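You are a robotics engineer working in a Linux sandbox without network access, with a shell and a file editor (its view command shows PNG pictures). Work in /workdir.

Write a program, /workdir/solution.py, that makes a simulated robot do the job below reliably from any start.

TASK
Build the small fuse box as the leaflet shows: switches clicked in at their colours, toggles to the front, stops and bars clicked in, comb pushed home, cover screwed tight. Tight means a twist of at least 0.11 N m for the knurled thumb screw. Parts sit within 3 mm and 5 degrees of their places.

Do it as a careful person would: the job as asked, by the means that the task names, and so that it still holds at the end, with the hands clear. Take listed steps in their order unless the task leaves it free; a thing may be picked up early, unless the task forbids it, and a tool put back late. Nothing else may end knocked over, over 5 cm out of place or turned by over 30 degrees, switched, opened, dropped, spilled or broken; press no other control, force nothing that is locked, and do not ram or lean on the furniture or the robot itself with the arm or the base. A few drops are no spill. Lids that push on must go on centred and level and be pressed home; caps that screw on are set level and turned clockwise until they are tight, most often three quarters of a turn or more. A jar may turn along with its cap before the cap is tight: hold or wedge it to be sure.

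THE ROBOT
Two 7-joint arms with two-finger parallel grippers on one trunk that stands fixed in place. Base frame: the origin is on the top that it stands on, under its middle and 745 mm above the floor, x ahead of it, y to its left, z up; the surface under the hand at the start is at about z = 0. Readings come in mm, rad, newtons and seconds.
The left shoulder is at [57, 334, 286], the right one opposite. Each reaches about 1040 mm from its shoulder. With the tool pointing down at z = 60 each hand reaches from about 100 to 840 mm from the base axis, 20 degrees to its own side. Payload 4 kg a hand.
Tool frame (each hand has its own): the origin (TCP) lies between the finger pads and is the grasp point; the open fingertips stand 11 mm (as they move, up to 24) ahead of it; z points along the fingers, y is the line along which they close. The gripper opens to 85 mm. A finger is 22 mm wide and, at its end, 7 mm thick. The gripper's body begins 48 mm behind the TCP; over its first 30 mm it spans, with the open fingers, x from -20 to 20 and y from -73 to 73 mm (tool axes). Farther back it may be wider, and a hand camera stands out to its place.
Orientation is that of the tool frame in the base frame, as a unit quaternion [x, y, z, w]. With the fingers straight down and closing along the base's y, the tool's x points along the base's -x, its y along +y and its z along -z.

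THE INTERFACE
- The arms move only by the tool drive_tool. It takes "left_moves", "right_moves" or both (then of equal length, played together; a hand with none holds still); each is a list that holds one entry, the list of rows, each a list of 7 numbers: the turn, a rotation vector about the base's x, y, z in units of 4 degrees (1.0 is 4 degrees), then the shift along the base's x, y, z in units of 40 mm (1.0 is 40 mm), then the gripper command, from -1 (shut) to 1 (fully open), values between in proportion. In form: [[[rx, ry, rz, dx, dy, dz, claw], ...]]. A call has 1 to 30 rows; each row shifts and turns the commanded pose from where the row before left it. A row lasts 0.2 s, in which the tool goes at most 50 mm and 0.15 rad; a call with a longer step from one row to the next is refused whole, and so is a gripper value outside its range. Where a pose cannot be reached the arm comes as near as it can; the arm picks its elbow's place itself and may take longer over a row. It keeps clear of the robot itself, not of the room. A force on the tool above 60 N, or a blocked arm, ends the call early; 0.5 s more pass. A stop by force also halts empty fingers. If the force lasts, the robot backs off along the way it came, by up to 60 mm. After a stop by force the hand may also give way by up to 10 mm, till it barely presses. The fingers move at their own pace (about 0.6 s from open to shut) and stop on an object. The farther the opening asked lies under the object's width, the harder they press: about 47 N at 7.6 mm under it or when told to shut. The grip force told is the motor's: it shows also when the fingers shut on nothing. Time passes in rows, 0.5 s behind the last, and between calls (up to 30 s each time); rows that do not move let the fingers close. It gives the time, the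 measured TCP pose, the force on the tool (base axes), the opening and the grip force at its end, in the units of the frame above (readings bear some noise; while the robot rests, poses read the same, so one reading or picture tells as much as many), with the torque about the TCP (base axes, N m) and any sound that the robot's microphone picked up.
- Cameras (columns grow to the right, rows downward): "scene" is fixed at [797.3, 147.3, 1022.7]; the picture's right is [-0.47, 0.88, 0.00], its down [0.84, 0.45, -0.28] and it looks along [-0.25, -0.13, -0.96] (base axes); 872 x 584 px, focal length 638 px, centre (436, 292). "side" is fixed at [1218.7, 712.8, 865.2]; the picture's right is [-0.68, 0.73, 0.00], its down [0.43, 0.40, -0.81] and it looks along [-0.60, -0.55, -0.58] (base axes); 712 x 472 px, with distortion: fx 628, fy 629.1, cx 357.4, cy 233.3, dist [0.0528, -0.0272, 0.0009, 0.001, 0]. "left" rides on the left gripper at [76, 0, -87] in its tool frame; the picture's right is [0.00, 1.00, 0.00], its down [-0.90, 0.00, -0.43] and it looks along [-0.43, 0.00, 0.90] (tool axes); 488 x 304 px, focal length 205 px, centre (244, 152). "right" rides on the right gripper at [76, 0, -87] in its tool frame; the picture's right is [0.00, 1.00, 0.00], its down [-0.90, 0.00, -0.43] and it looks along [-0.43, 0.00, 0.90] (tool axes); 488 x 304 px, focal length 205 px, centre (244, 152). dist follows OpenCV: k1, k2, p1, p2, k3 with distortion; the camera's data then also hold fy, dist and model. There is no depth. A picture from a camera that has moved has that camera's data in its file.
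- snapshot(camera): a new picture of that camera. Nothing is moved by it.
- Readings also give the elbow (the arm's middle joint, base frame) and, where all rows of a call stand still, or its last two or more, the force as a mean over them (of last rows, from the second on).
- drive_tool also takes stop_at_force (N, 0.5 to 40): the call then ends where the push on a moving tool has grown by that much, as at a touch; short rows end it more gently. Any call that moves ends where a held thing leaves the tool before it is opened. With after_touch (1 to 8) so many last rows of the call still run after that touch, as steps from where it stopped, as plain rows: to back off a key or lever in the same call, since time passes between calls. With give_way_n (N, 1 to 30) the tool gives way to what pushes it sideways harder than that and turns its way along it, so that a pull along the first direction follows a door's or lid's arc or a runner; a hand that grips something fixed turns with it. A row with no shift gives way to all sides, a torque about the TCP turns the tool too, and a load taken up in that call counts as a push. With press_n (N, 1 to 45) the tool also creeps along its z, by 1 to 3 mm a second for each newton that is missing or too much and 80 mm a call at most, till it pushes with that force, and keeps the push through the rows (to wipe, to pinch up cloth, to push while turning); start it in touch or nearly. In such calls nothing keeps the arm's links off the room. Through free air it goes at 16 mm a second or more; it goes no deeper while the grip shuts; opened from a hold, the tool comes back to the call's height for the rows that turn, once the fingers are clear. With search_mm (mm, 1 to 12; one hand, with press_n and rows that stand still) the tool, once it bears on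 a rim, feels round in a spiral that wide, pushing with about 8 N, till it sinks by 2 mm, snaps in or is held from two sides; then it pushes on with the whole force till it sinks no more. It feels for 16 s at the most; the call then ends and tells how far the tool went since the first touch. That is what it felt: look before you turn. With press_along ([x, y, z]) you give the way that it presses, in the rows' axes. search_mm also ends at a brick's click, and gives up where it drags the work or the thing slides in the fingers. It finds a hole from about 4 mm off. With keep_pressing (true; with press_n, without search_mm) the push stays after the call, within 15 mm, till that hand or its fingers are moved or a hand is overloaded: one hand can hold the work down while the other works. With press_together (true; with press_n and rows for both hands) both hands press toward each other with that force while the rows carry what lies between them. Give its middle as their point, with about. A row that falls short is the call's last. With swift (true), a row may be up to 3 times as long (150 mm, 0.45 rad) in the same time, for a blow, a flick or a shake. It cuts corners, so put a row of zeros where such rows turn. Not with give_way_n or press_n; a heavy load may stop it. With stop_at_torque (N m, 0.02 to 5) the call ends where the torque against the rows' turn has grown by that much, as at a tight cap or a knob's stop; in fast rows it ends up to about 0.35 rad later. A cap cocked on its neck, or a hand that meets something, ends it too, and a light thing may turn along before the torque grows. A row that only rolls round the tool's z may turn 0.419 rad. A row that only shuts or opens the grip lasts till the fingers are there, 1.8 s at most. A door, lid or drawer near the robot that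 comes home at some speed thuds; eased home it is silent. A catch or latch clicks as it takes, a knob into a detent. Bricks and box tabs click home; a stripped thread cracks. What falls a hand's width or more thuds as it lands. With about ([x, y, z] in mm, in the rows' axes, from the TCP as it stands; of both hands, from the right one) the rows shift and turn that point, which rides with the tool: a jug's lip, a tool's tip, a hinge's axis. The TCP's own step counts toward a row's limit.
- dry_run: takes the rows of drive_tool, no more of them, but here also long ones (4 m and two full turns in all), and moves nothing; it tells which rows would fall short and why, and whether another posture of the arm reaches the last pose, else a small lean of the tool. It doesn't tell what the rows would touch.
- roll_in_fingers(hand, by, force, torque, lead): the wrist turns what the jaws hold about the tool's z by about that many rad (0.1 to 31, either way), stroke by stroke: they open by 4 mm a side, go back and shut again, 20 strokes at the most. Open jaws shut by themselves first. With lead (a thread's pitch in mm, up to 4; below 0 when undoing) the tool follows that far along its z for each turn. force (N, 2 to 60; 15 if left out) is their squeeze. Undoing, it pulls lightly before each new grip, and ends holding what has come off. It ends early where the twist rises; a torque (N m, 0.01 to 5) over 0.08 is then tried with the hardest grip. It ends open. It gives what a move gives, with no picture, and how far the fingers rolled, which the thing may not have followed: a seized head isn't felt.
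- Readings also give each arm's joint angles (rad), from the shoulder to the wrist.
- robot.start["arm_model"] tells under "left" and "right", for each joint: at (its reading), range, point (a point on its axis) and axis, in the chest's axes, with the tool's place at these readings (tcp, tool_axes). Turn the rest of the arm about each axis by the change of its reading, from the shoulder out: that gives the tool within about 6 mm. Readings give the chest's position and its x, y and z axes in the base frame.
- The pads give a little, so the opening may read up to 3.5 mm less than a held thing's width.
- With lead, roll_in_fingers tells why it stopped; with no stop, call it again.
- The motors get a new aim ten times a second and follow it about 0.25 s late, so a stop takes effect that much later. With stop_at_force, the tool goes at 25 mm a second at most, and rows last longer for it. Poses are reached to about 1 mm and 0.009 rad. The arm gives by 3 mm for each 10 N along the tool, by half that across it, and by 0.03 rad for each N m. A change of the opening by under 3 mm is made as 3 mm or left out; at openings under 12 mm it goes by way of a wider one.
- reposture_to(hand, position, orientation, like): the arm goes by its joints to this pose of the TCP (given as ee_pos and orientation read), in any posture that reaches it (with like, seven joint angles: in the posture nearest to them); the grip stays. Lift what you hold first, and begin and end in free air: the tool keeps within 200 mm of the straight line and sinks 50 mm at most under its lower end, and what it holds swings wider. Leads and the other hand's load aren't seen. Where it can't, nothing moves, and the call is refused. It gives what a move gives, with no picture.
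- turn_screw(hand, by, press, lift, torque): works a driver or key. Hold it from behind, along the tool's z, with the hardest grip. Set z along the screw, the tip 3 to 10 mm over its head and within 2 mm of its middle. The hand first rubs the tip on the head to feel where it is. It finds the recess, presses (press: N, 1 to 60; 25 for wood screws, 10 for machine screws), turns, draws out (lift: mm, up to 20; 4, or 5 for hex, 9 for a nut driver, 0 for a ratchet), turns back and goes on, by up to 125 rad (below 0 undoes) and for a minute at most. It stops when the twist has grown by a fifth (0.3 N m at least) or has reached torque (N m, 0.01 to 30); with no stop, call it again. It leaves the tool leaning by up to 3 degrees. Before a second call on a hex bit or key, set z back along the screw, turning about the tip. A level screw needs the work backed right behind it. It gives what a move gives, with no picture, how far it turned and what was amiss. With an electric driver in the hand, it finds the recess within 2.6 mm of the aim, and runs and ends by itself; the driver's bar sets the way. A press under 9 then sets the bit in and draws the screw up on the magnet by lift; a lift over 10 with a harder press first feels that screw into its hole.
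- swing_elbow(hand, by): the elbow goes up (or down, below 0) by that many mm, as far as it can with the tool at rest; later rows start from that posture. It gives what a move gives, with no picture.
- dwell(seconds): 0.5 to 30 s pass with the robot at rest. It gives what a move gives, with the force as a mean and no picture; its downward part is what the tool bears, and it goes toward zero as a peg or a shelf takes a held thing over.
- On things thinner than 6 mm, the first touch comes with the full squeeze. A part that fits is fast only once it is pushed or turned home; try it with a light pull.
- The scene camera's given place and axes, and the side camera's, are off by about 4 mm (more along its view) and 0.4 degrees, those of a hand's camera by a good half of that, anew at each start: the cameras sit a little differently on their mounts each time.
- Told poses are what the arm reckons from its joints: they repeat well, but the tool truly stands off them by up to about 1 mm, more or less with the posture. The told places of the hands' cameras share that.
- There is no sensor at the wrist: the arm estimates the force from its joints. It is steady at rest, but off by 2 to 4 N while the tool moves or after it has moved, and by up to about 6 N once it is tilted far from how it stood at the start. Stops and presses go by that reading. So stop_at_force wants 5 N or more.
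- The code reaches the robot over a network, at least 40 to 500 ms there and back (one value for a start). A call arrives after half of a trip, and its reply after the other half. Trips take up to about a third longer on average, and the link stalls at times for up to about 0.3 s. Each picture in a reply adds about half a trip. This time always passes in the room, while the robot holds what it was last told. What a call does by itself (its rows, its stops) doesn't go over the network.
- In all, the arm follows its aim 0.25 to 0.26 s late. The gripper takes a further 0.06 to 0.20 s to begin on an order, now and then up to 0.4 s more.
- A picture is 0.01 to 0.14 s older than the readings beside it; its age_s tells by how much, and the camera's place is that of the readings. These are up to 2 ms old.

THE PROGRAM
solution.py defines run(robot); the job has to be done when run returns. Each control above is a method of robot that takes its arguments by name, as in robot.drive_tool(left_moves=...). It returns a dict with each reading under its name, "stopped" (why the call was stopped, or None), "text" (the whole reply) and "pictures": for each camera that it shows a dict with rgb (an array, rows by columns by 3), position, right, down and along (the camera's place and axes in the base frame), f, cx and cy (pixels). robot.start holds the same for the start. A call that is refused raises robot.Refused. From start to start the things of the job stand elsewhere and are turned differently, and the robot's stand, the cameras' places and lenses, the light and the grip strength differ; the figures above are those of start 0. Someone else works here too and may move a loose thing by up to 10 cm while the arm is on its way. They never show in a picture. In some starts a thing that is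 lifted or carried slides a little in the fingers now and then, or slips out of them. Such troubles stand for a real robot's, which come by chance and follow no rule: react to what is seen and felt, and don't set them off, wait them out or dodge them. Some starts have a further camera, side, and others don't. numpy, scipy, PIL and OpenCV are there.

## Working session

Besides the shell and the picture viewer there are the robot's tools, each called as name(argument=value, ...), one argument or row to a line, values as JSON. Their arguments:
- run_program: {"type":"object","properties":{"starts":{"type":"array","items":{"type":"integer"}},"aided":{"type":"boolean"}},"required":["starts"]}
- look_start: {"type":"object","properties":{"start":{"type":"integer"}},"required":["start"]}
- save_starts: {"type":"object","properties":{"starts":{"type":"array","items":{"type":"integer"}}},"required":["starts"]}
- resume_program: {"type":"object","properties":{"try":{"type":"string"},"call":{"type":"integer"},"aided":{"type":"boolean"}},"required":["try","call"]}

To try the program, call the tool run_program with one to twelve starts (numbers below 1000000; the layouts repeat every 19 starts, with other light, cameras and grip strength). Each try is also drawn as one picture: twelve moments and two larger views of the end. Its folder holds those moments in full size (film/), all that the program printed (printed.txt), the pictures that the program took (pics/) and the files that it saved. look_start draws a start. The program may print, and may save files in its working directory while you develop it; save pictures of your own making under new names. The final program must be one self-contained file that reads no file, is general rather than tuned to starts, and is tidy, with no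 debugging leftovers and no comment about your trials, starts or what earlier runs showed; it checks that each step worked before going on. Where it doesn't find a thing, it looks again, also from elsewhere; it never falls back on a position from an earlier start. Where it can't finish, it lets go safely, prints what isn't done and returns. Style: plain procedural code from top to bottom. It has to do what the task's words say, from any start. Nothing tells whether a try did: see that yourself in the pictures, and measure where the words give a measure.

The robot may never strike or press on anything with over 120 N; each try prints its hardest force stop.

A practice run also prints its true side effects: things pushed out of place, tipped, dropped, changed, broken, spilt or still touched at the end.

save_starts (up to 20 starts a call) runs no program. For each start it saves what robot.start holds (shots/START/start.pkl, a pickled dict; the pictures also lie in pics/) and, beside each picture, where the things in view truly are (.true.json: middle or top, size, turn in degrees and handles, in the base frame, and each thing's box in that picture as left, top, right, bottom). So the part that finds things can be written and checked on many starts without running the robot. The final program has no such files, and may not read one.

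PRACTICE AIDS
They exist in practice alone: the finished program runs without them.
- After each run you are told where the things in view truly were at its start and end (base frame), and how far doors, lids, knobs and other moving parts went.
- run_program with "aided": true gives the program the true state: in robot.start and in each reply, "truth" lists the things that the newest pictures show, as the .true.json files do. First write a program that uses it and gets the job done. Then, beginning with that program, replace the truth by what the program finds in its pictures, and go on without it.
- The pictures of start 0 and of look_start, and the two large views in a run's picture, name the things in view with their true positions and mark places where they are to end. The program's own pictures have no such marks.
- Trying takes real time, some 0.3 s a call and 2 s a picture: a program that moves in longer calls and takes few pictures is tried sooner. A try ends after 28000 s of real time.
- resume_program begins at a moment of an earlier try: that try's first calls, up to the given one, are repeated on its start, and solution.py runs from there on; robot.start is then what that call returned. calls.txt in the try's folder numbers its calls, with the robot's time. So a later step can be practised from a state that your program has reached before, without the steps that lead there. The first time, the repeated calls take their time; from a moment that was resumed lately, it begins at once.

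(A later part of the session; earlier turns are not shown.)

View /workdir/pics/m0.png

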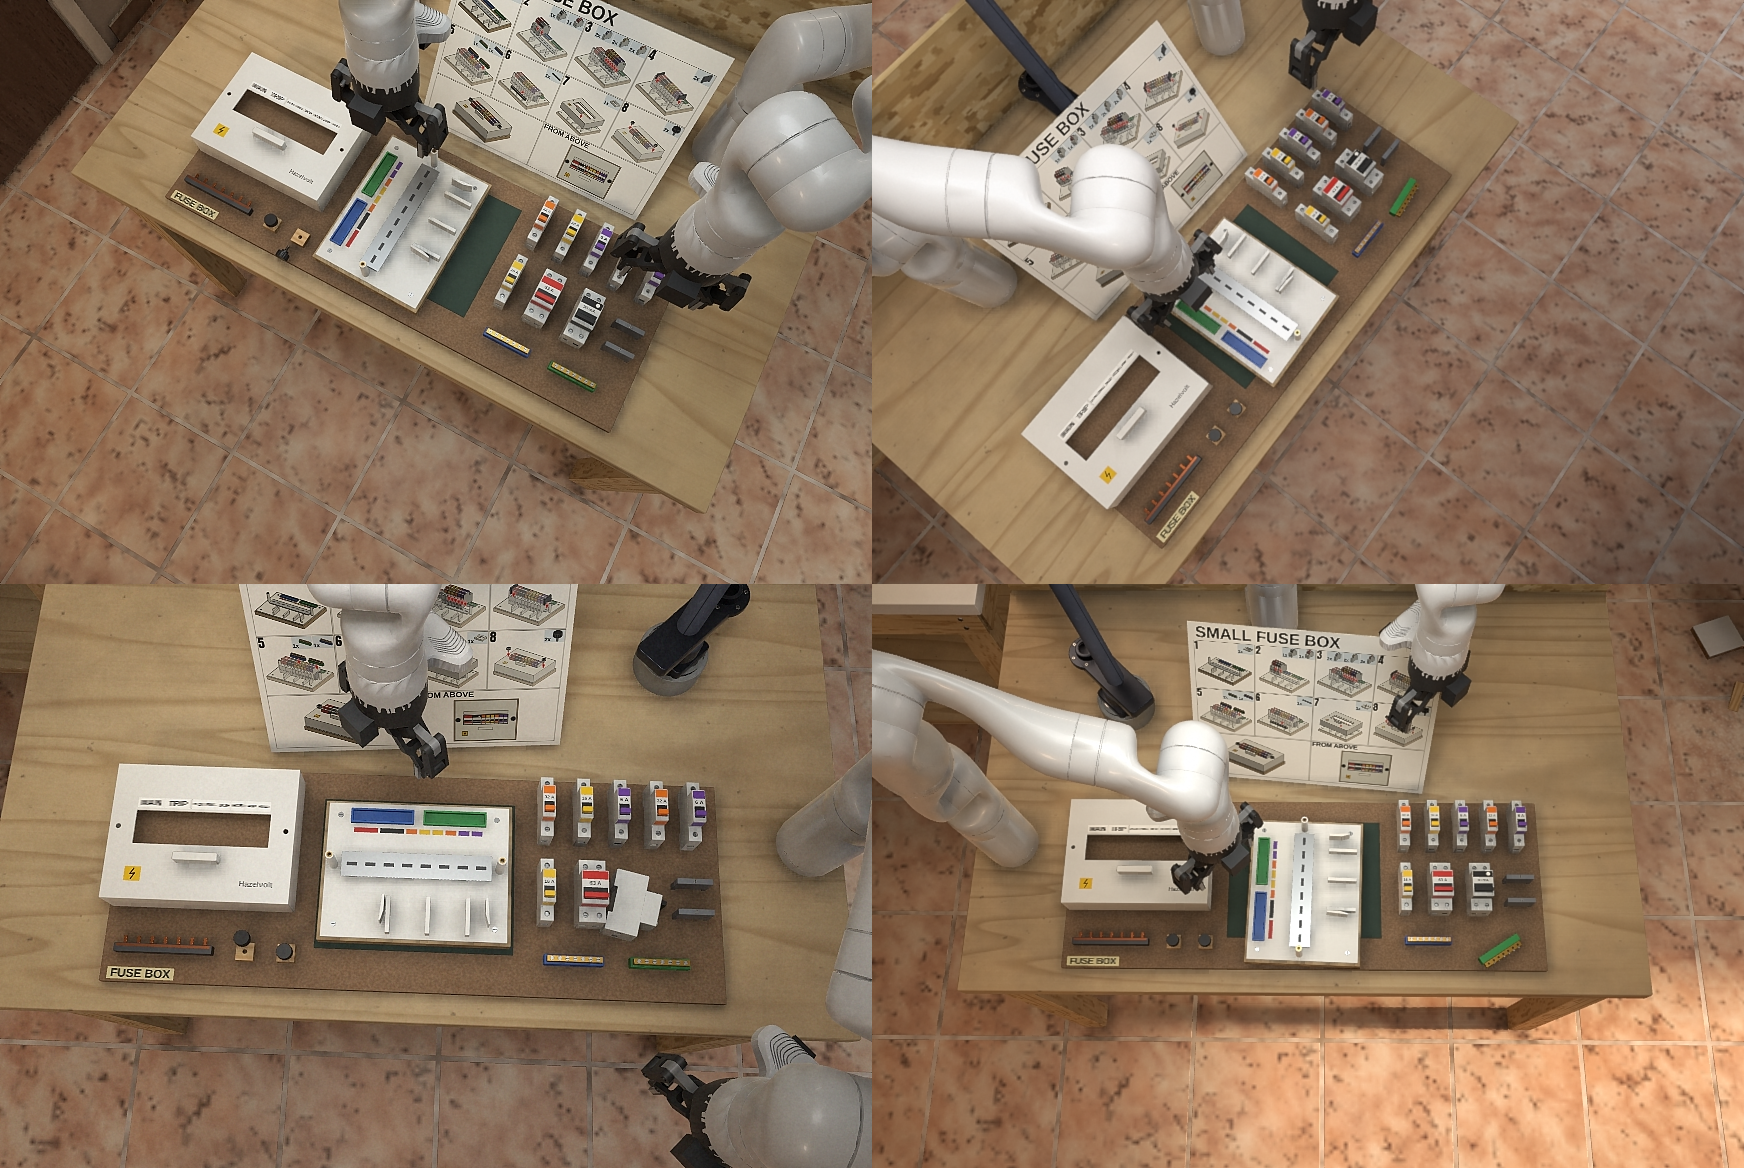

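View /workdir/pics/m4.png

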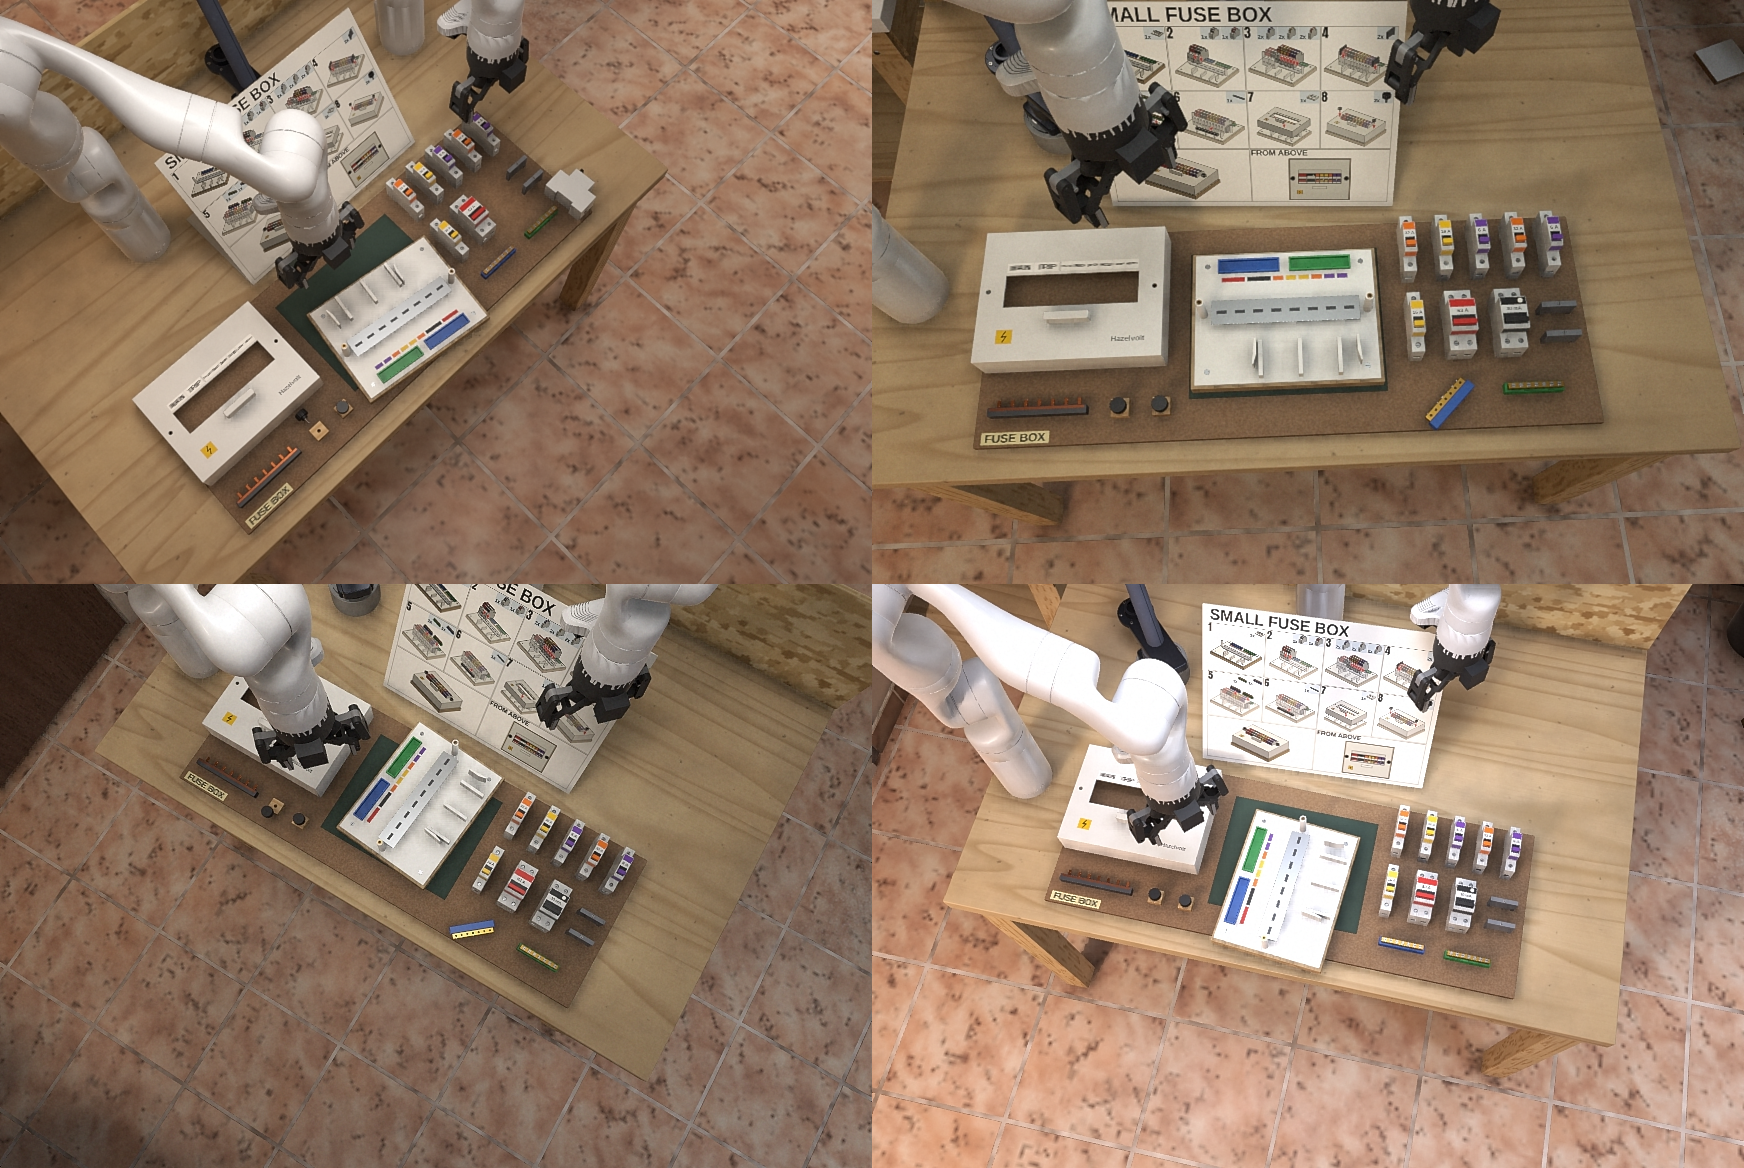

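View /workdir/pics/m8.png

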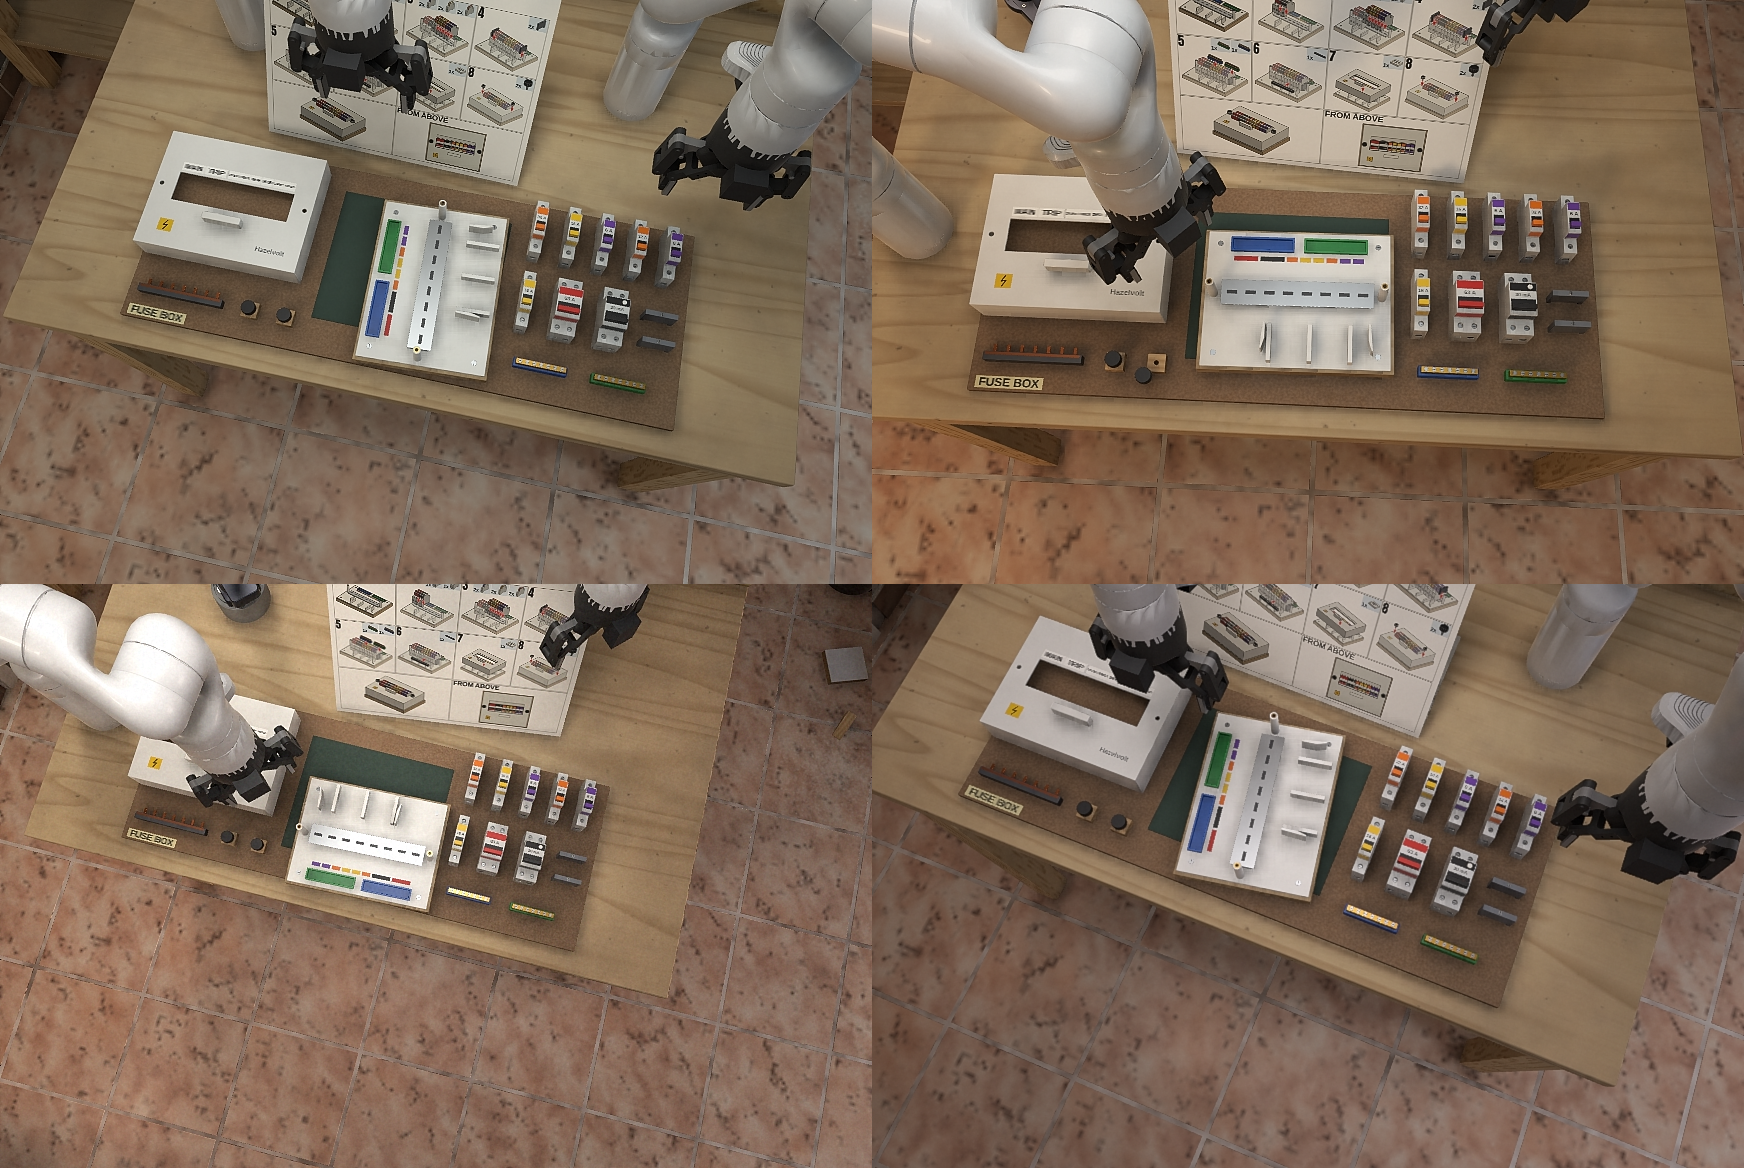

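View /workdir/pics/m12.png

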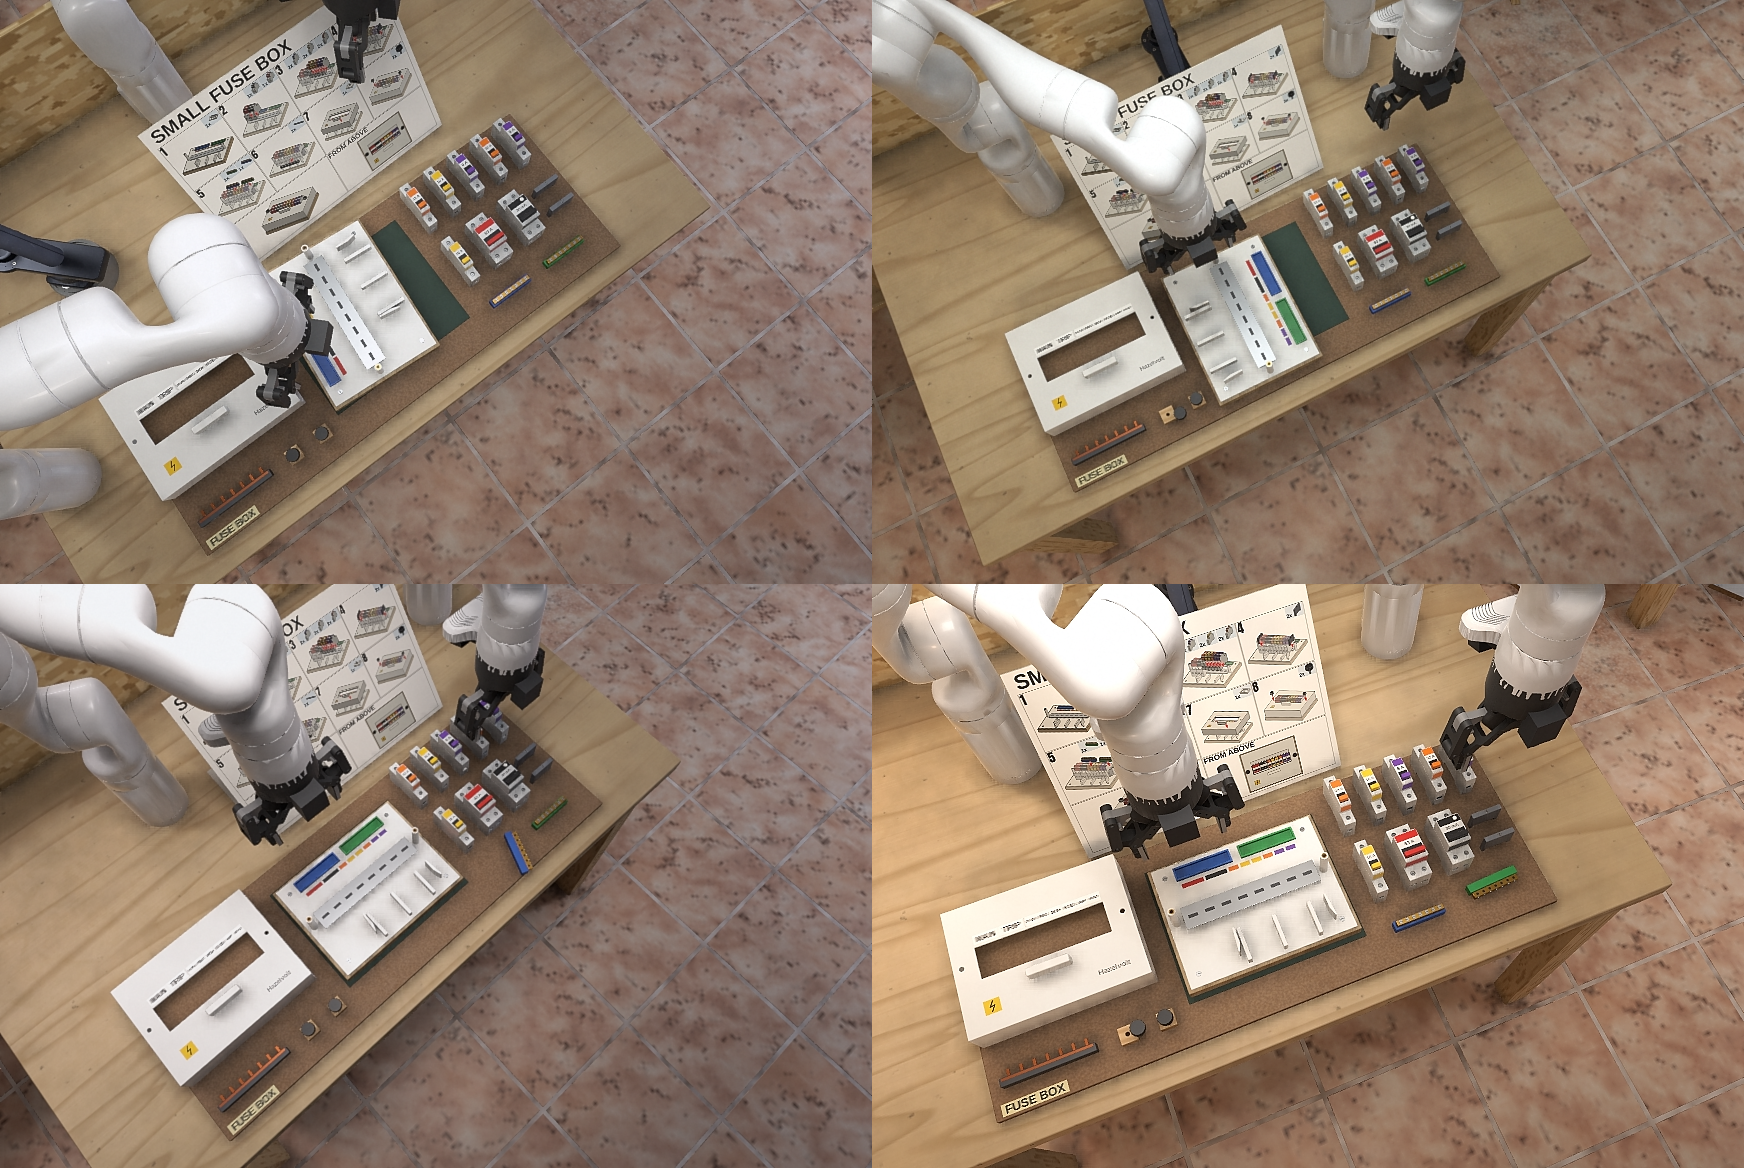

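View /workdir/pics/m16.png

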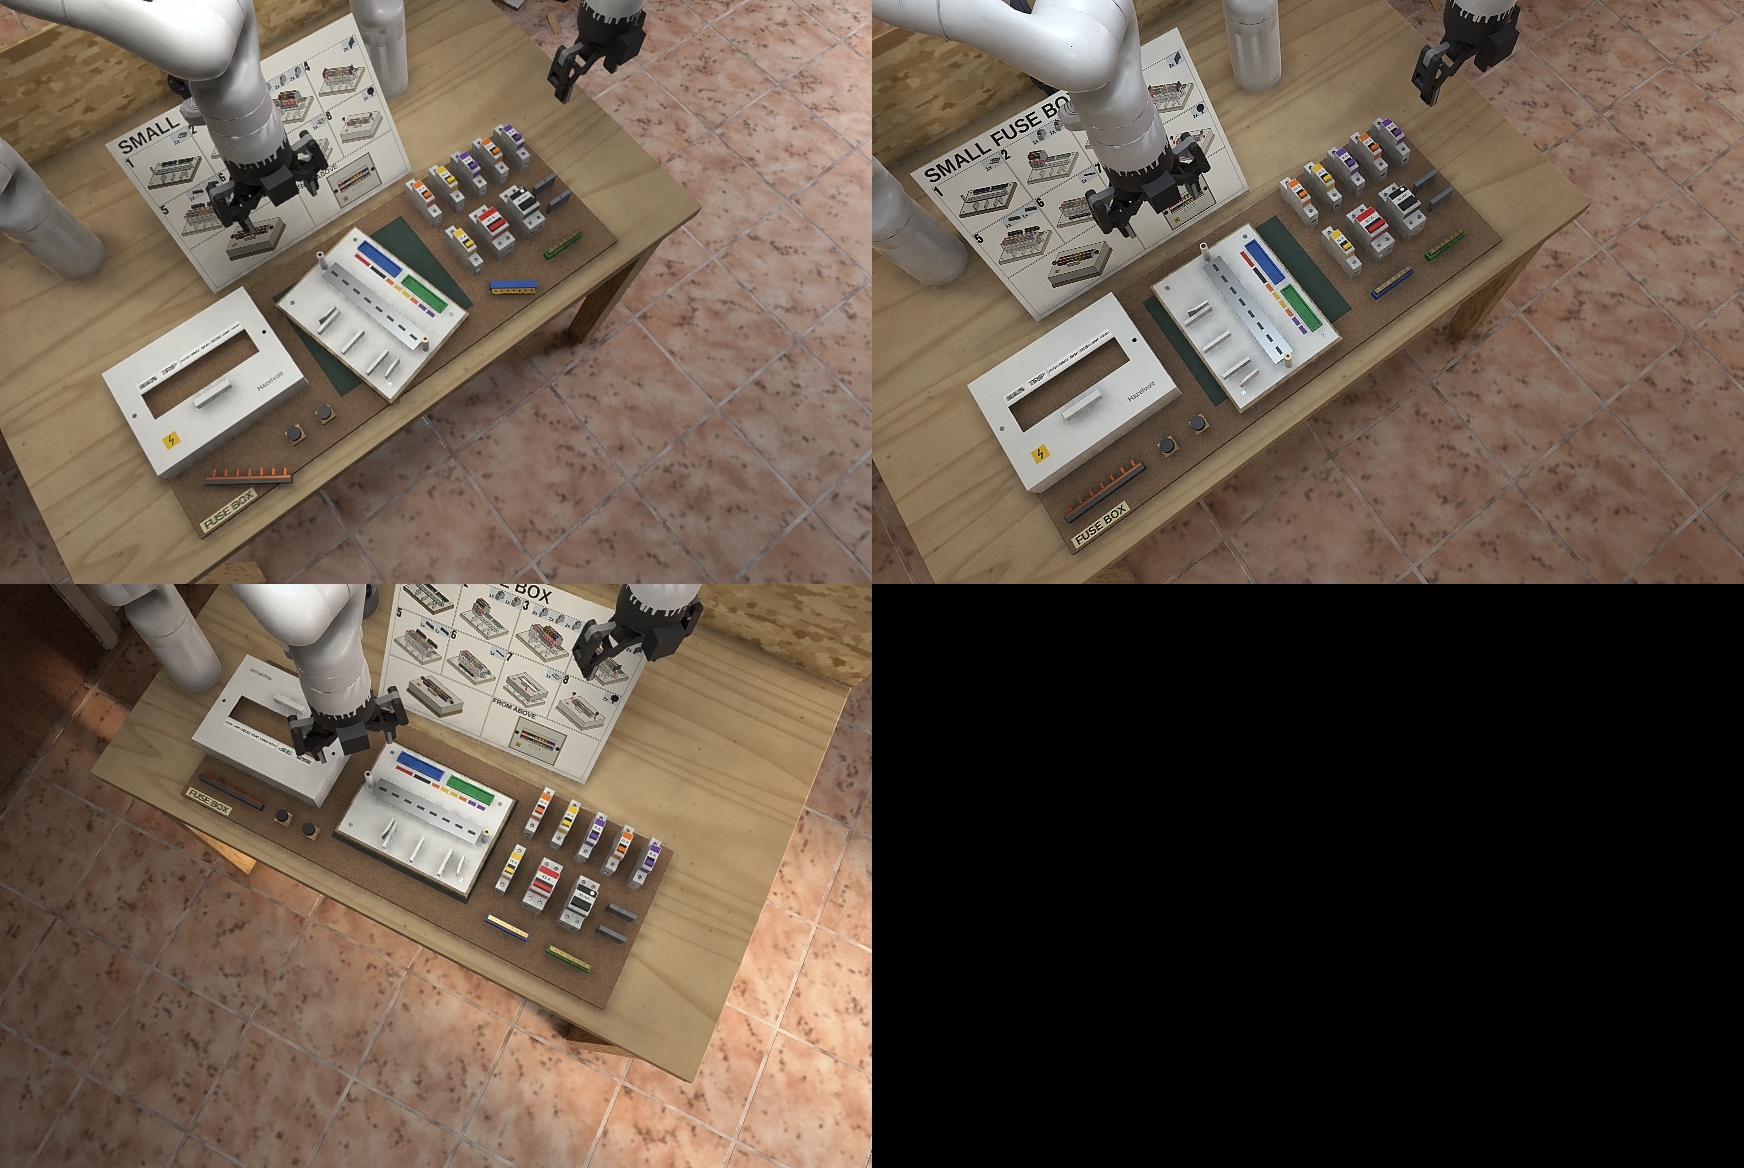

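```bash
cd /workdir && cat > lay.py <<'E'
import json,numpy as np,pickle,os,sys
for s in range(19):
    T={}
    d=json.load(open(f'shots/{s}/pics/000_scene.true.json'))['things']
    st=pickle.load(open(f'shots/{s}/start.pkl','rb'))
    cov=[t for t in d if t['name']=='fuse box cover'][0]
    a=np.radians(cov['yaw']-90); R=np.array([[np.cos(a),np.sin(a)],[-np.sin(a),np.cos(a)]])
    o=np.array(cov['centre'][:2])
    print('START',s,'cover',cov['centre'],cov['yaw'],list(st['pictures']),len(d),'L',st['left_ee_pos'],'R',st['right_ee_pos'])
    nom={'busbar comb':[(554,-395)],'fuse box cover':[(407,-350)],'main switch':[(467,175)],'earth trip':[(467,243)],'orange breaker':[(350,115),(350,265)],'yellow breaker':[(350,165),(467,115)],'purple breaker':[(350,215),(350,315)],'rail end stop':[(446,315),(488,315)],'neutral bar':[(555,155)],'earth bar':[(555,270)],'knurled thumb screw':[(560,-285)]}
    for t in d:
        p=R@(np.array(t['centre'][:2])-o)+[407,-350]
        if t['name'] in nom and min(np.hypot(*(p-n)) for n in nom[t['name']])<2.5 and t['tilt']==0: continue
        print('    ',t['name'],p.round(),t['centre'],'yaw',t['yaw'],'rel',(t['yaw']-cov['yaw']+180)%360-180,'tilt',t['tilt'])
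E
python3 lay.py
```

```text
START 0 cover [407.0, -350.0, 43.0] 90.0 ['scene', 'right', 'left', 'side'] 16 L [461.2, 287.4, 276.0] R [450.0, -95.3, 301.1]
     fuse box base [453. -91.] [453.0, -91.0, 46.0] yaw 179.0 rel 89.0 tilt 0
START 1 cover [407.0, -350.0, 43.0] 90.0 ['scene', 'right', 'left', 'side'] 16 L [403.5, 220.8, 348.6] R [436.2, -144.4, 267.3]
     fuse box base [455. -69.] [455.0, -69.0, 46.0] yaw -178.0 rel 92.0 tilt 0
     earth bar [562. 261.] [562.0, 261.0, 16.0] yaw 96.0 rel 6.0 tilt 90
START 2 cover [677.0, -242.0, 43.0] 135.0 ['scene', 'right', 'left', 'side'] 16 L [507.3, 411.9, 260.1] R [451.2, -89.4, 259.1]
     fuse box base [442. -60.] [497.0, -12.0, 46.0] yaw 135.0 rel 0.0 tilt 0
     earth trip [481. 238.] [314.0, 226.0, 27.0] yaw 108.0 rel -27.0 tilt 90
     knurled thumb screw [ 544. -288.] [730.0, -101.0, 22.0] yaw -170.0 rel 55.0 tilt 5
START 3 cover [252.0, -182.0, 43.0] 45.0 ['scene', 'right', 'left', 'side'] 16 L [473.9, 265.7, 281.2] R [442.5, -124.1, 288.2]
     fuse box base [471. -59.] [503.0, -21.0, 46.0] yaw 133.0 rel 88.0 tilt 0
     earth bar [572. 279.] [814.0, 146.0, 16.0] yaw 78.0 rel 33.0 tilt 90
START 4 cover [407.0, -400.0, 43.0] 90.0 ['scene', 'right', 'left', 'side'] 16 L [418.0, 191.5, 302.0] R [429.8, -164.9, 255.6]
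     fuse box base [506. -49.] [506.0, -99.0, 46.0] yaw -98.0 rel 172.0 tilt 0
     earth trip [555. 359.] [555.0, 309.0, 27.0] yaw 77.0 rel -13.0 tilt 90
     knurled thumb screw [ 526. -288.] [526.0, -338.0, 20.0] yaw 92.0 rel 2.0 tilt 90
START 5 cover [252.0, -182.0, 43.0] 45.0 ['scene', 'right', 'left', 'side'] 16 L [480.9, 253.6, 317.4] R [365.2, -85.8, 355.7]
     fuse box base [443. -59.] [483.0, -2.0, 46.0] yaw 45.0 rel 0.0 tilt 0
     neutral bar [571. 155.] [725.0, 59.0, 16.0] yaw -90.0 rel -135.0 tilt 90
START 6 cover [252.0, -182.0, 43.0] 45.0 ['scene', 'right', 'left', 'side'] 16 L [474.0, 266.7, 270.0] R [446.0, -112.8, 283.0]
     fuse box base [418. -54.] [469.0, 20.0, 46.0] yaw 130.0 rel 85.0 tilt 0
     neutral bar [572. 146.] [719.0, 52.0, 16.0] yaw 85.0 rel 40.0 tilt 90
     knurled thumb screw [ 578. -288.] [417.0, -259.0, 22.0] yaw -107.0 rel -152.0 tilt 0
START 7 cover [252.0, -182.0, 43.0] 45.0 ['scene', 'right', 'left', 'side'] 16 L [444.3, 312.4, 255.3] R [431.2, -160.6, 285.9]
     fuse box base [498. -60.] [521.0, -41.0, 46.0] yaw 131.0 rel 86.0 tilt 0
START 8 cover [407.0, -250.0, 43.0] 90.0 ['scene', 'right', 'left', 'side'] 16 L [393.6, 375.3, 325.9] R [375.6, -19.6, 364.9]
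     fuse box base [469. -23.] [469.0, 77.0, 46.0] yaw -177.0 rel 93.0 tilt 0
START 9 cover [252.0, -182.0, 43.0] 45.0 ['scene', 'right', 'left', 'side'] 16 L [501.1, 350.9, 264.5] R [442.8, -123.2, 298.6]
     fuse box base [467. -48.] [508.0, -11.0, 46.0] yaw 46.0 rel 1.0 tilt 0
START 10 cover [252.0, -182.0, 43.0] 45.0 ['scene', 'right', 'left', 'side'] 16 L [507.6, 368.4, 281.4] R [443.3, -122.6, 266.1]
     fuse box base [510. -40.] [544.0, -35.0, 46.0] yaw -133.0 rel -178.0 tilt 0
START 11 cover [407.0, -300.0, 43.0] 90.0 ['scene', 'right', 'left', 'side'] 16 L [483.9, 398.8, 349.1] R [447.9, -103.6, 271.6]
     fuse box base [456. -52.] [456.0, -2.0, 46.0] yaw -170.0 rel 100.0 tilt 0
START 12 cover [252.0, -182.0, 43.0] 45.0 ['scene', 'right', 'left', 'side'] 16 L [457.5, 294.0, 331.6] R [447.2, -107.5, 323.0]
     fuse box base [422. -83.] [451.0, -4.0, 46.0] yaw 131.0 rel 86.0 tilt 0
START 13 cover [407.0, -350.0, 43.0] 90.0 ['scene', 'right', 'left', 'side'] 16 L [390.9, 242.0, 358.9] R [442.0, -129.4, 328.6]
     fuse box base [461. -99.] [461.0, -99.0, 46.0] yaw -1.0 rel -91.0 tilt 0
     knurled thumb screw [ 570. -265.] [570.0, -265.0, 22.0] yaw -93.0 rel 177.0 tilt 0
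START 14 cover [407.0, -450.0, 43.0] 90.0 ['scene', 'right', 'left', 'side'] 16 L [446.2, 111.5, 265.7] R [414.3, -200.0, 333.1]
     fuse box base [443. -60.] [443.0, -160.0, 46.0] yaw 90.0 rel 0.0 tilt 0
     neutral bar [570. 175.] [570.0, 75.0, 16.0] yaw 158.0 rel 68.0 tilt 90
START 15 cover [407.0, -350.0, 43.0] 90.0 ['scene', 'right', 'left', 'side'] 16 L [488.1, 239.1, 320.9] R [442.3, -125.8, 288.5]
     fuse box base [443. -60.] [443.0, -60.0, 46.0] yaw 90.0 rel 0.0 tilt 0
     earth bar [546. 280.] [546.0, 280.0, 16.0] yaw 93.0 rel 3.0 tilt 90
     knurled thumb screw [ 560. -270.] [560.0, -270.0, 22.0] yaw 148.0 rel 58.0 tilt 6
START 16 cover [407.0, -250.0, 43.0] 90.0 ['scene', 'right', 'left', 'side'] 16 L [451.6, 434.8, 297.5] R [375.2, -28.1, 307.5]
     fuse box base [461. -73.] [461.0, 27.0, 46.0] yaw 14.0 rel -76.0 tilt 0
     busbar comb [ 570. -375.] [570.0, -275.0, 16.0] yaw 55.0 rel -35.0 tilt 0
     neutral bar [568. 146.] [568.0, 246.0, 16.0] yaw 55.0 rel -35.0 tilt 90
START 17 cover [407.0, -250.0, 43.0] 90.0 ['scene', 'right', 'left', 'side'] 16 L [456.9, 397.6, 324.6] R [375.9, -13.7, 305.0]
     fuse box base [456. -72.] [456.0, 28.0, 46.0] yaw 0.0 rel -90.0 tilt 0
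START 18 cover [251.0, -202.0, 43.0] -135.0 ['scene', 'right', 'left', 'side'] 16 L [469.1, 274.0, 353.8] R [451.7, -86.3, 305.2]
     fuse box base [ 384. -655.] [483.0, -2.0, 46.0] yaw 45.0 rel -180.0 tilt 0
     busbar comb [ 273. -320.] [325.0, -318.0, 16.0] yaw 45.0 rel -180.0 tilt 0
     main switch [ 360. -890.] [666.0, 147.0, 46.0] yaw 45.0 rel -180.0 tilt 0
     earth trip [ 360. -958.] [714.0, 195.0, 46.0] yaw 45.0 rel -180.0 tilt 0
     orange breaker [ 477. -830.] [541.0, 187.0, 46.0] yaw 45.0 rel -180.0 tilt 0
     yellow breaker [ 478. -880.] [576.0, 223.0, 46.0] yaw 45.0 rel -180.0 tilt 0
     yellow breaker [ 360. -831.] [624.0, 105.0, 46.0] yaw 45.0 rel -180.0 tilt 0
     orange breaker [ 477. -980.] [647.0, 293.0, 46.0] yaw 45.0 rel -180.0 tilt 0
     purple breaker [ 477. -931.] [612.0, 258.0, 46.0] yaw 45.0 rel -180.0 tilt 0
     purple breaker [  478. -1030.] [682.0, 329.0, 46.0] yaw 45.0 rel -180.0 tilt 0
     rail end stop [  382. -1030.] [750.0, 261.0, 26.0] yaw 135.0 rel -90.0 tilt 0
     rail end stop [  339. -1030.] [780.0, 231.0, 26.0] yaw 135.0 rel -90.0 tilt 0
     neutral bar [ 273. -870.] [714.0, 71.0, 20.0] yaw 45.0 rel -180.0 tilt 0
     earth bar [ 273. -985.] [795.0, 152.0, 20.0] yaw 45.0 rel -180.0 tilt 0
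     knurled thumb screw [ 267. -431.] [407.0, -244.0, 23.0] yaw 45.0 rel -180.0 tilt 0
```

```bash
cd /workdir && cat > solution.py <<'E'
import numpy as np, os, sys, pickle, time
from scipy.spatial.transform import Rotation as Rot

def down(yaw_deg):
    return Rot.from_euler('z', yaw_deg, degrees=True) * Rot.from_quat([0, 1, 0, 0])

def run(robot):
    print(os.getcwd(), os.listdir('.'), sys.version, os.path.exists('/workdir/lay.py'))
    print([a for a in dir(robot) if not a.startswith('_')])
    S = dict(robot.start)
    print(S.keys())
    def go(hand, p, R, g=1):
        p0 = np.array(S[hand+'_ee_pos']); R0 = Rot.from_quat(S[hand+'_orientation'])
        d = np.array(p)-p0; rv = (R*R0.inv()).as_rotvec()
        n = int(max(np.linalg.norm(d)/45, np.linalg.norm(rv)/0.14))+1
        row = list(np.degrees(rv)/4/n)+list(d/40/n)+[g]
        while n > 0:
            k = min(n, 30); n -= k
            t = time.time()
            r = robot.drive_tool(**{hand+'_moves': [[row]*k]})
            S.update(r)
            print('t', time.time()-t, list(r.get('pictures', {})), r['stopped'])
        print(r['text'])
    def snap(c):
        t = time.time()
        r = robot.snapshot(camera=c)
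        print('snap', time.time()-t, r['text'][:300], r.keys())
    go('left', [400, 450, 330], down(0))
    go('right', [450, -60, 330], down(0))
    # look at the leaflet
    for y, z, x in [(-150, 230, 300), (0, 230, 300), (-150, 140, 350), (0, 140, 350)]:
        go('right', [x+30, y, z+20], Rot.from_euler('y', 20, degrees=True)*down(180-1))
        snap('right')
    print(robot.dry_run(right_moves=[[[0,0,0,0,0,-1,1]]]))
E
```

```text
(no output)
```

look_start(
  start=15,
)

```text
clock: 0.0
left_ee_pos: [488.1, 239.1, 320.9]
left_orientation: [0.0, 1.0, 0.0, 0.0]
left_wrist_force: [0.0, 0.0, 0.0]
left_ft_torque: [0.0, 0.0, 0.0]
left_grip_width: 85.3
left_finger_force: 0.0
left_joint angles: [-0.286, 0.4, -0.742, 1.422, 0.269, 1.422, 2.686]
left_elbow: [211.1, 382.1, 675.0]
right_ee_pos: [442.3, -125.8, 288.5]
right_orientation: [0.0, 1.0, 0.0, 0.0]
right_wrist_force: [0.0, 0.0, 0.0]
right_ft_torque: [0.0, 0.0, 0.0]
right_grip_width: 85.3
right_finger_force: 0.1
right_joint angles: [0.061, 0.384, -0.616, 1.518, 0.227, 1.311, 2.438]
right_elbow: [213.9, -327.1, 676.9]
chest position: [-0.0, -0.1, 285.7]
chest axes: [[1.0, 0.0, 0.0], [0.0, 1.0, 0.0], [0.0, 0.0, 1.0]]
pictures: runs/002_start15/pics/000_scene.png, runs/002_start15/pics/000_right.png, runs/002_start15/pics/000_left.png, runs/002_start15/pics/000_side.png
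```

```bash
cd /workdir && cat > cam.py <<'E'
import numpy as np, json, pickle, cv2
def ray(c,u,v):
    if 'dist' in c:
        K=np.array([[c['f'],0,c['cx']],[0,c['fy'],c['cy']],[0,0,1]])
        x,y=cv2.undistortPoints(np.array([[[u,v]]],float),K,np.array(c['dist']))[0,0]
    else: x,y=(u-c['cx'])/c['f'],(v-c['cy'])/c['f']
    d=np.array(c['along'])+x*np.array(c['right'])+y*np.array(c['down'])
    return np.array(c['position']),d/np.linalg.norm(d)
def tri(*obs):
    A=np.zeros((3,3));b=np.zeros(3)
    for c,u,v in obs:
        o,d=ray(c,u,v);M=np.eye(3)-np.outer(d,d);A+=M;b+=M@o
    return np.linalg.solve(A,b)
def onz(c,u,v,z):
    o,d=ray(c,u,v);return o+d*(z-o[2])/d[2]
E
python3 -c "
from cam import *
P=pickle.load(open('shots/0/start.pkl','rb'))['pictures']
print(tri((P['scene'],733,58),(P['side'],565,146)))
print(onz(P['scene'],636,218,0),onz(P['side'],362,232,0))
for n,uv in dict(a=(166,197),b=(610,432),c=(668,310)).items(): print('mat',onz(P['scene'],*uv,9))
for n,uv in dict(a=(71,175),b=(706,512)).items(): print('table',onz(P['scene'],*uv,5))
"
```

```text
[103.68667391 246.7467934  264.73328805]
[250.78189586 246.31371924   0.        ] [ 321.73995237 -101.36843091    0.        ]
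mat [ 604.66672066 -487.02874785    9.        ]
mat [606.2235791  351.85690304   9.        ]
mat [381.180915   356.20323297   9.        ]
table [ 648.19051938 -660.96882131    5.        ]
table [645.33032627 528.22360117   5.        ]
```

View /workdir/runs/002_start15/pics/000_side.png

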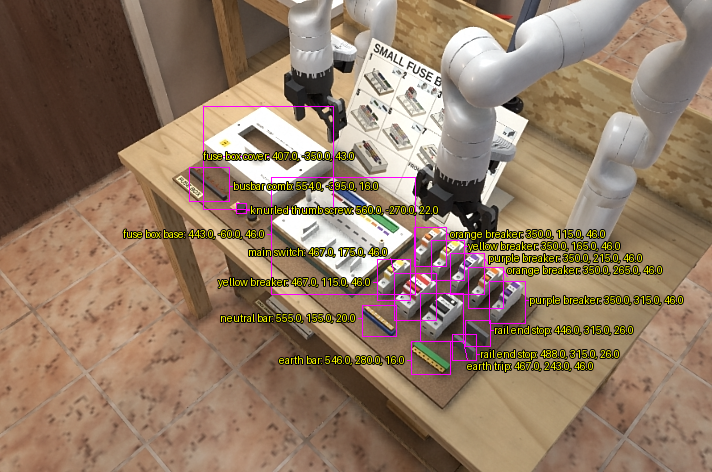

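```bash
cd /workdir && cat > solution.py <<'E'
import numpy as np, os, sys, pickle, time
from scipy.spatial.transform import Rotation as Rot

def down(yaw_deg):
    return Rot.from_euler('z', yaw_deg, degrees=True) * Rot.from_quat([0, 1, 0, 0])

def run(robot):
    print(os.getcwd(), os.listdir('.'), sys.version, os.path.exists('/workdir/lay.py'))
    print([a for a in dir(robot) if not a.startswith('_')])
    S = dict(robot.start)
    print(S.keys())
    def go(hand, p, R, g=1):
        p0 = np.array(S[hand+'_ee_pos']); R0 = Rot.from_quat(S[hand+'_orientation'])
        d = np.array(p)-p0; rv = (R*R0.inv()).as_rotvec()
        n = int(max(np.linalg.norm(d)/45, np.linalg.norm(rv)/0.14))+1
        row = list(np.degrees(rv)/4/n)+list(d/40/n)+[g]
        while n > 0:
            k = min(n, 30); n -= k
            t = time.time()
            r = robot.drive_tool(**{hand+'_moves': [[row]*k]})
            S.update(r)
            print('t', round(time.time()-t,2), list(r.get('pictures', {})), r['stopped'], np.round(p), r[hand+'_ee_pos'], r[hand+'_joint angles'])
        return r
    def snap(c):
        t = time.time()
        r = robot.snapshot(camera=c)
        print('snap', time.time()-t)
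    print(go('left', [400, 450, 330], down(0))['text'])
    go('right', [450, -60, 330], down(0))
    go('right', [450, -60, 330], down(90))
    go('right', [450, -60, 330], down(179))
    n = np.array([0.876, 0, 0.483])
    R = Rot.from_euler('y', 35, degrees=True)*down(180)
    for z in (205, 115):
        for y in (-50, 60, 165) if z > 200 else (165, 60, -50):
            P = np.array([250-z*146/265, y, z])
            go('right', P+160*n-R.apply([76,0,-87]), R)
            snap('right')
    go('right', [450, -60, 330], down(179))
    print(robot.dry_run(right_moves=[[[0,0,0,0,0,-1,1]]]))
E
```

```text
(no output)
```

run_program(
  starts=[15],
)

```text
start 15: the program ran to its end; ended at 21 s after 18 calls; force stops 0; side effects: none; picture: runs/003_start15/film.png
truly, at the start (base frame, mm): fuse box base middle [443.0, -60.0, 46.0], turned 90.0 degrees; busbar comb middle [554.0, -395.0, 16.0], turned 90.0 degrees; fuse box cover middle [407.0, -350.0, 43.0], turned 90.0 degrees; main switch middle [467.0, 175.0, 46.0], turned 90.0 degrees; earth trip middle [467.0, 243.0, 46.0], turned 90.0 degrees; orange breaker middle [350.0, 115.0, 46.0], turned 90.0 degrees; yellow breaker middle [350.0, 165.0, 46.0], turned 90.0 degrees; yellow breaker middle [467.0, 115.0, 46.0], turned 90.0 degrees; orange breaker middle [350.0, 265.0, 46.0], turned 90.0 degrees; purple breaker middle [350.0, 215.0, 46.0], turned 90.0 degrees; purple breaker middle [350.0, 315.0, 46.0], turned 90.0 degrees; rail end stop middle [446.0, 315.0, 26.0], turned 180.0 degrees; rail end stop middle [488.0, 315.0, 26.0], turned 180.0 degrees; neutral bar middle [555.0, 155.0, 20.0], turned 90.0 degrees; earth bar middle [546.0, 280.0, 16.0], turned 93.0 degrees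; knurled thumb screw middle [560.0, -270.0, 22.0], turned 148.0 degrees
truly, at the end (base frame, mm): fuse box base middle [443.0, -60.0, 46.0], turned 90.0 degrees; busbar comb middle [554.0, -395.0, 16.0], turned 90.0 degrees; fuse box cover middle [407.0, -350.0, 43.0], turned 90.0 degrees; main switch middle [467.0, 175.0, 46.0], turned 90.0 degrees; earth trip middle [467.0, 243.0, 46.0], turned 90.0 degrees; orange breaker middle [350.0, 115.0, 46.0], turned 90.0 degrees; yellow breaker middle [350.0, 165.0, 46.0], turned 90.0 degrees; yellow breaker middle [467.0, 115.0, 46.0], turned 90.0 degrees; orange breaker middle [350.0, 265.0, 46.0], turned 90.0 degrees; purple breaker middle [350.0, 215.0, 46.0], turned 90.0 degrees; purple breaker middle [350.0, 315.0, 46.0], turned 90.0 degrees; rail end stop middle [446.0, 315.0, 26.0], turned 180.0 degrees; rail end stop middle [488.0, 315.0, 26.0], turned 180.0 degrees; neutral bar middle [555.0, 155.0, 20.0], turned 90.0 degrees; earth bar middle [546.0, 280.0, 16.0], turned 93.0 degrees; knurled thumb screw middle [560.0, -270.0, 22.0], turned 148.0 degrees
'left_orientation', 'left_wrist_force', 'left_ft_torque', 'left_grip_width', 'left_finger_force', 'left_joint angles', 'left_elbow', 'right_ee_pos', 'right_orientation', 'right_wrist_force', 'right_ft_torque', 'right_grip_width', 'right_finger_force', 'right_joint angles', 'right_elbow', 'chest position', 'chest axes', 'pictures', 'arm_model'])
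t 1.4 [] None [400 450 330] [399.5, 450.6, 329.8] [-1.323, 0.391, -1.367, 1.625, 0.384, 1.438, 3.063]
clock: 2.2
left_ee_pos: [399.5, 450.6, 329.8]
left_orientation: [0.0, 1.0, -0.001, 0.002]
left_wrist_force: [1.8, -0.5, 0.1]
left_ft_torque: [0.07, 0.18, -0.05]
left_grip_width: 85.3
left_finger_force: 0.1
left_joint angles: [-1.323, 0.391, -1.367, 1.625, 0.384, 1.438, 3.063]
left_elbow: [88.0, 482.1, 677.1]
right_ee_pos: [442.4, -125.8, 288.4]
right_orientation: [0.0, 1.0, 0.0, 0.0]
right_wrist_force: [0.0, 0.0, -0.1]
right_ft_torque: [0.04, 0.02, -0.02]
right_grip_width: 85.3
right_finger_force: 0.0
right_joint angles: [0.061, 0.384, -0.616, 1.518, 0.227, 1.311, 2.438]
right_elbow: [213.9, -327.1, 676.9]
left joints allow a turn about the tool's z of: [0.698, -6.283]
chest position: [-0.0, -0.1, 285.7]
chest axes: [[1.0, 0.0, 0.0], [0.0, 1.0, 0.0], [0.0, 0.0, 1.0]]
t 0.88 [] None [450 -60 330] [450.0, -60.3, 329.8] [0.232, 0.464, -0.62, 1.269, 0.265, 1.491, 2.318]
t 2.26 [] None [450 -60 330] [448.7, -60.3, 329.5] [0.019, 1.086, -1.969, 1.269, 1.169, 2.049, 3.056]
t 1.06 [] None [450 -60 330] [447.5, -59.7, 328.4] [0.021, 1.086, -1.967, 1.274, 1.168, 2.047, 3.061]
t 0.83 [] None [165. -50. 255.] [434.6, -59.5, 324.5] [0.014, 1.112, -2.018, 1.328, 1.164, 2.051, 3.058]
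snap 0.5705204010009766
t 0.91 [] None [165.  60. 255.] [422.4, -54.9, 321.6] [0.017, 1.14, -2.063, 1.367, 1.162, 2.051, 3.063]
snap 0.5777320861816406
t 0.94 [] None [165. 165. 255.] [413.4, -48.2, 318.9] [0.033, 1.159, -2.086, 1.381, 1.161, 2.053, 3.063]
snap 0.7170815467834473
t 0.91 [] None [215. 165. 165.] [406.0, -42.5, 313.4] [0.045, 1.185, -2.11, 1.405, 1.168, 2.051, 3.06]
snap 0.7653577327728271
t 0.85 [] None [215.  60. 165.] [402.5, -40.8, 310.6] [0.044, 1.192, -2.115, 1.417, 1.162, 2.042, 3.067]
snap 0.671140193939209
t 0.92 [] None [215. -50. 165.] [397.9, -41.0, 307.9] [0.047, 1.211, -2.142, 1.443, 1.173, 2.051, 3.056]
snap 0.7646098136901855
t 0.86 [] None [450 -60 330] [397.0, -40.9, 308.0] [0.049, 1.211, -2.142, 1.445, 1.171, 2.051, 3.061]
{'stopped': None, 'text': 'every row is in reach', 'every row is in reach': '', 'pictures': {}}
```

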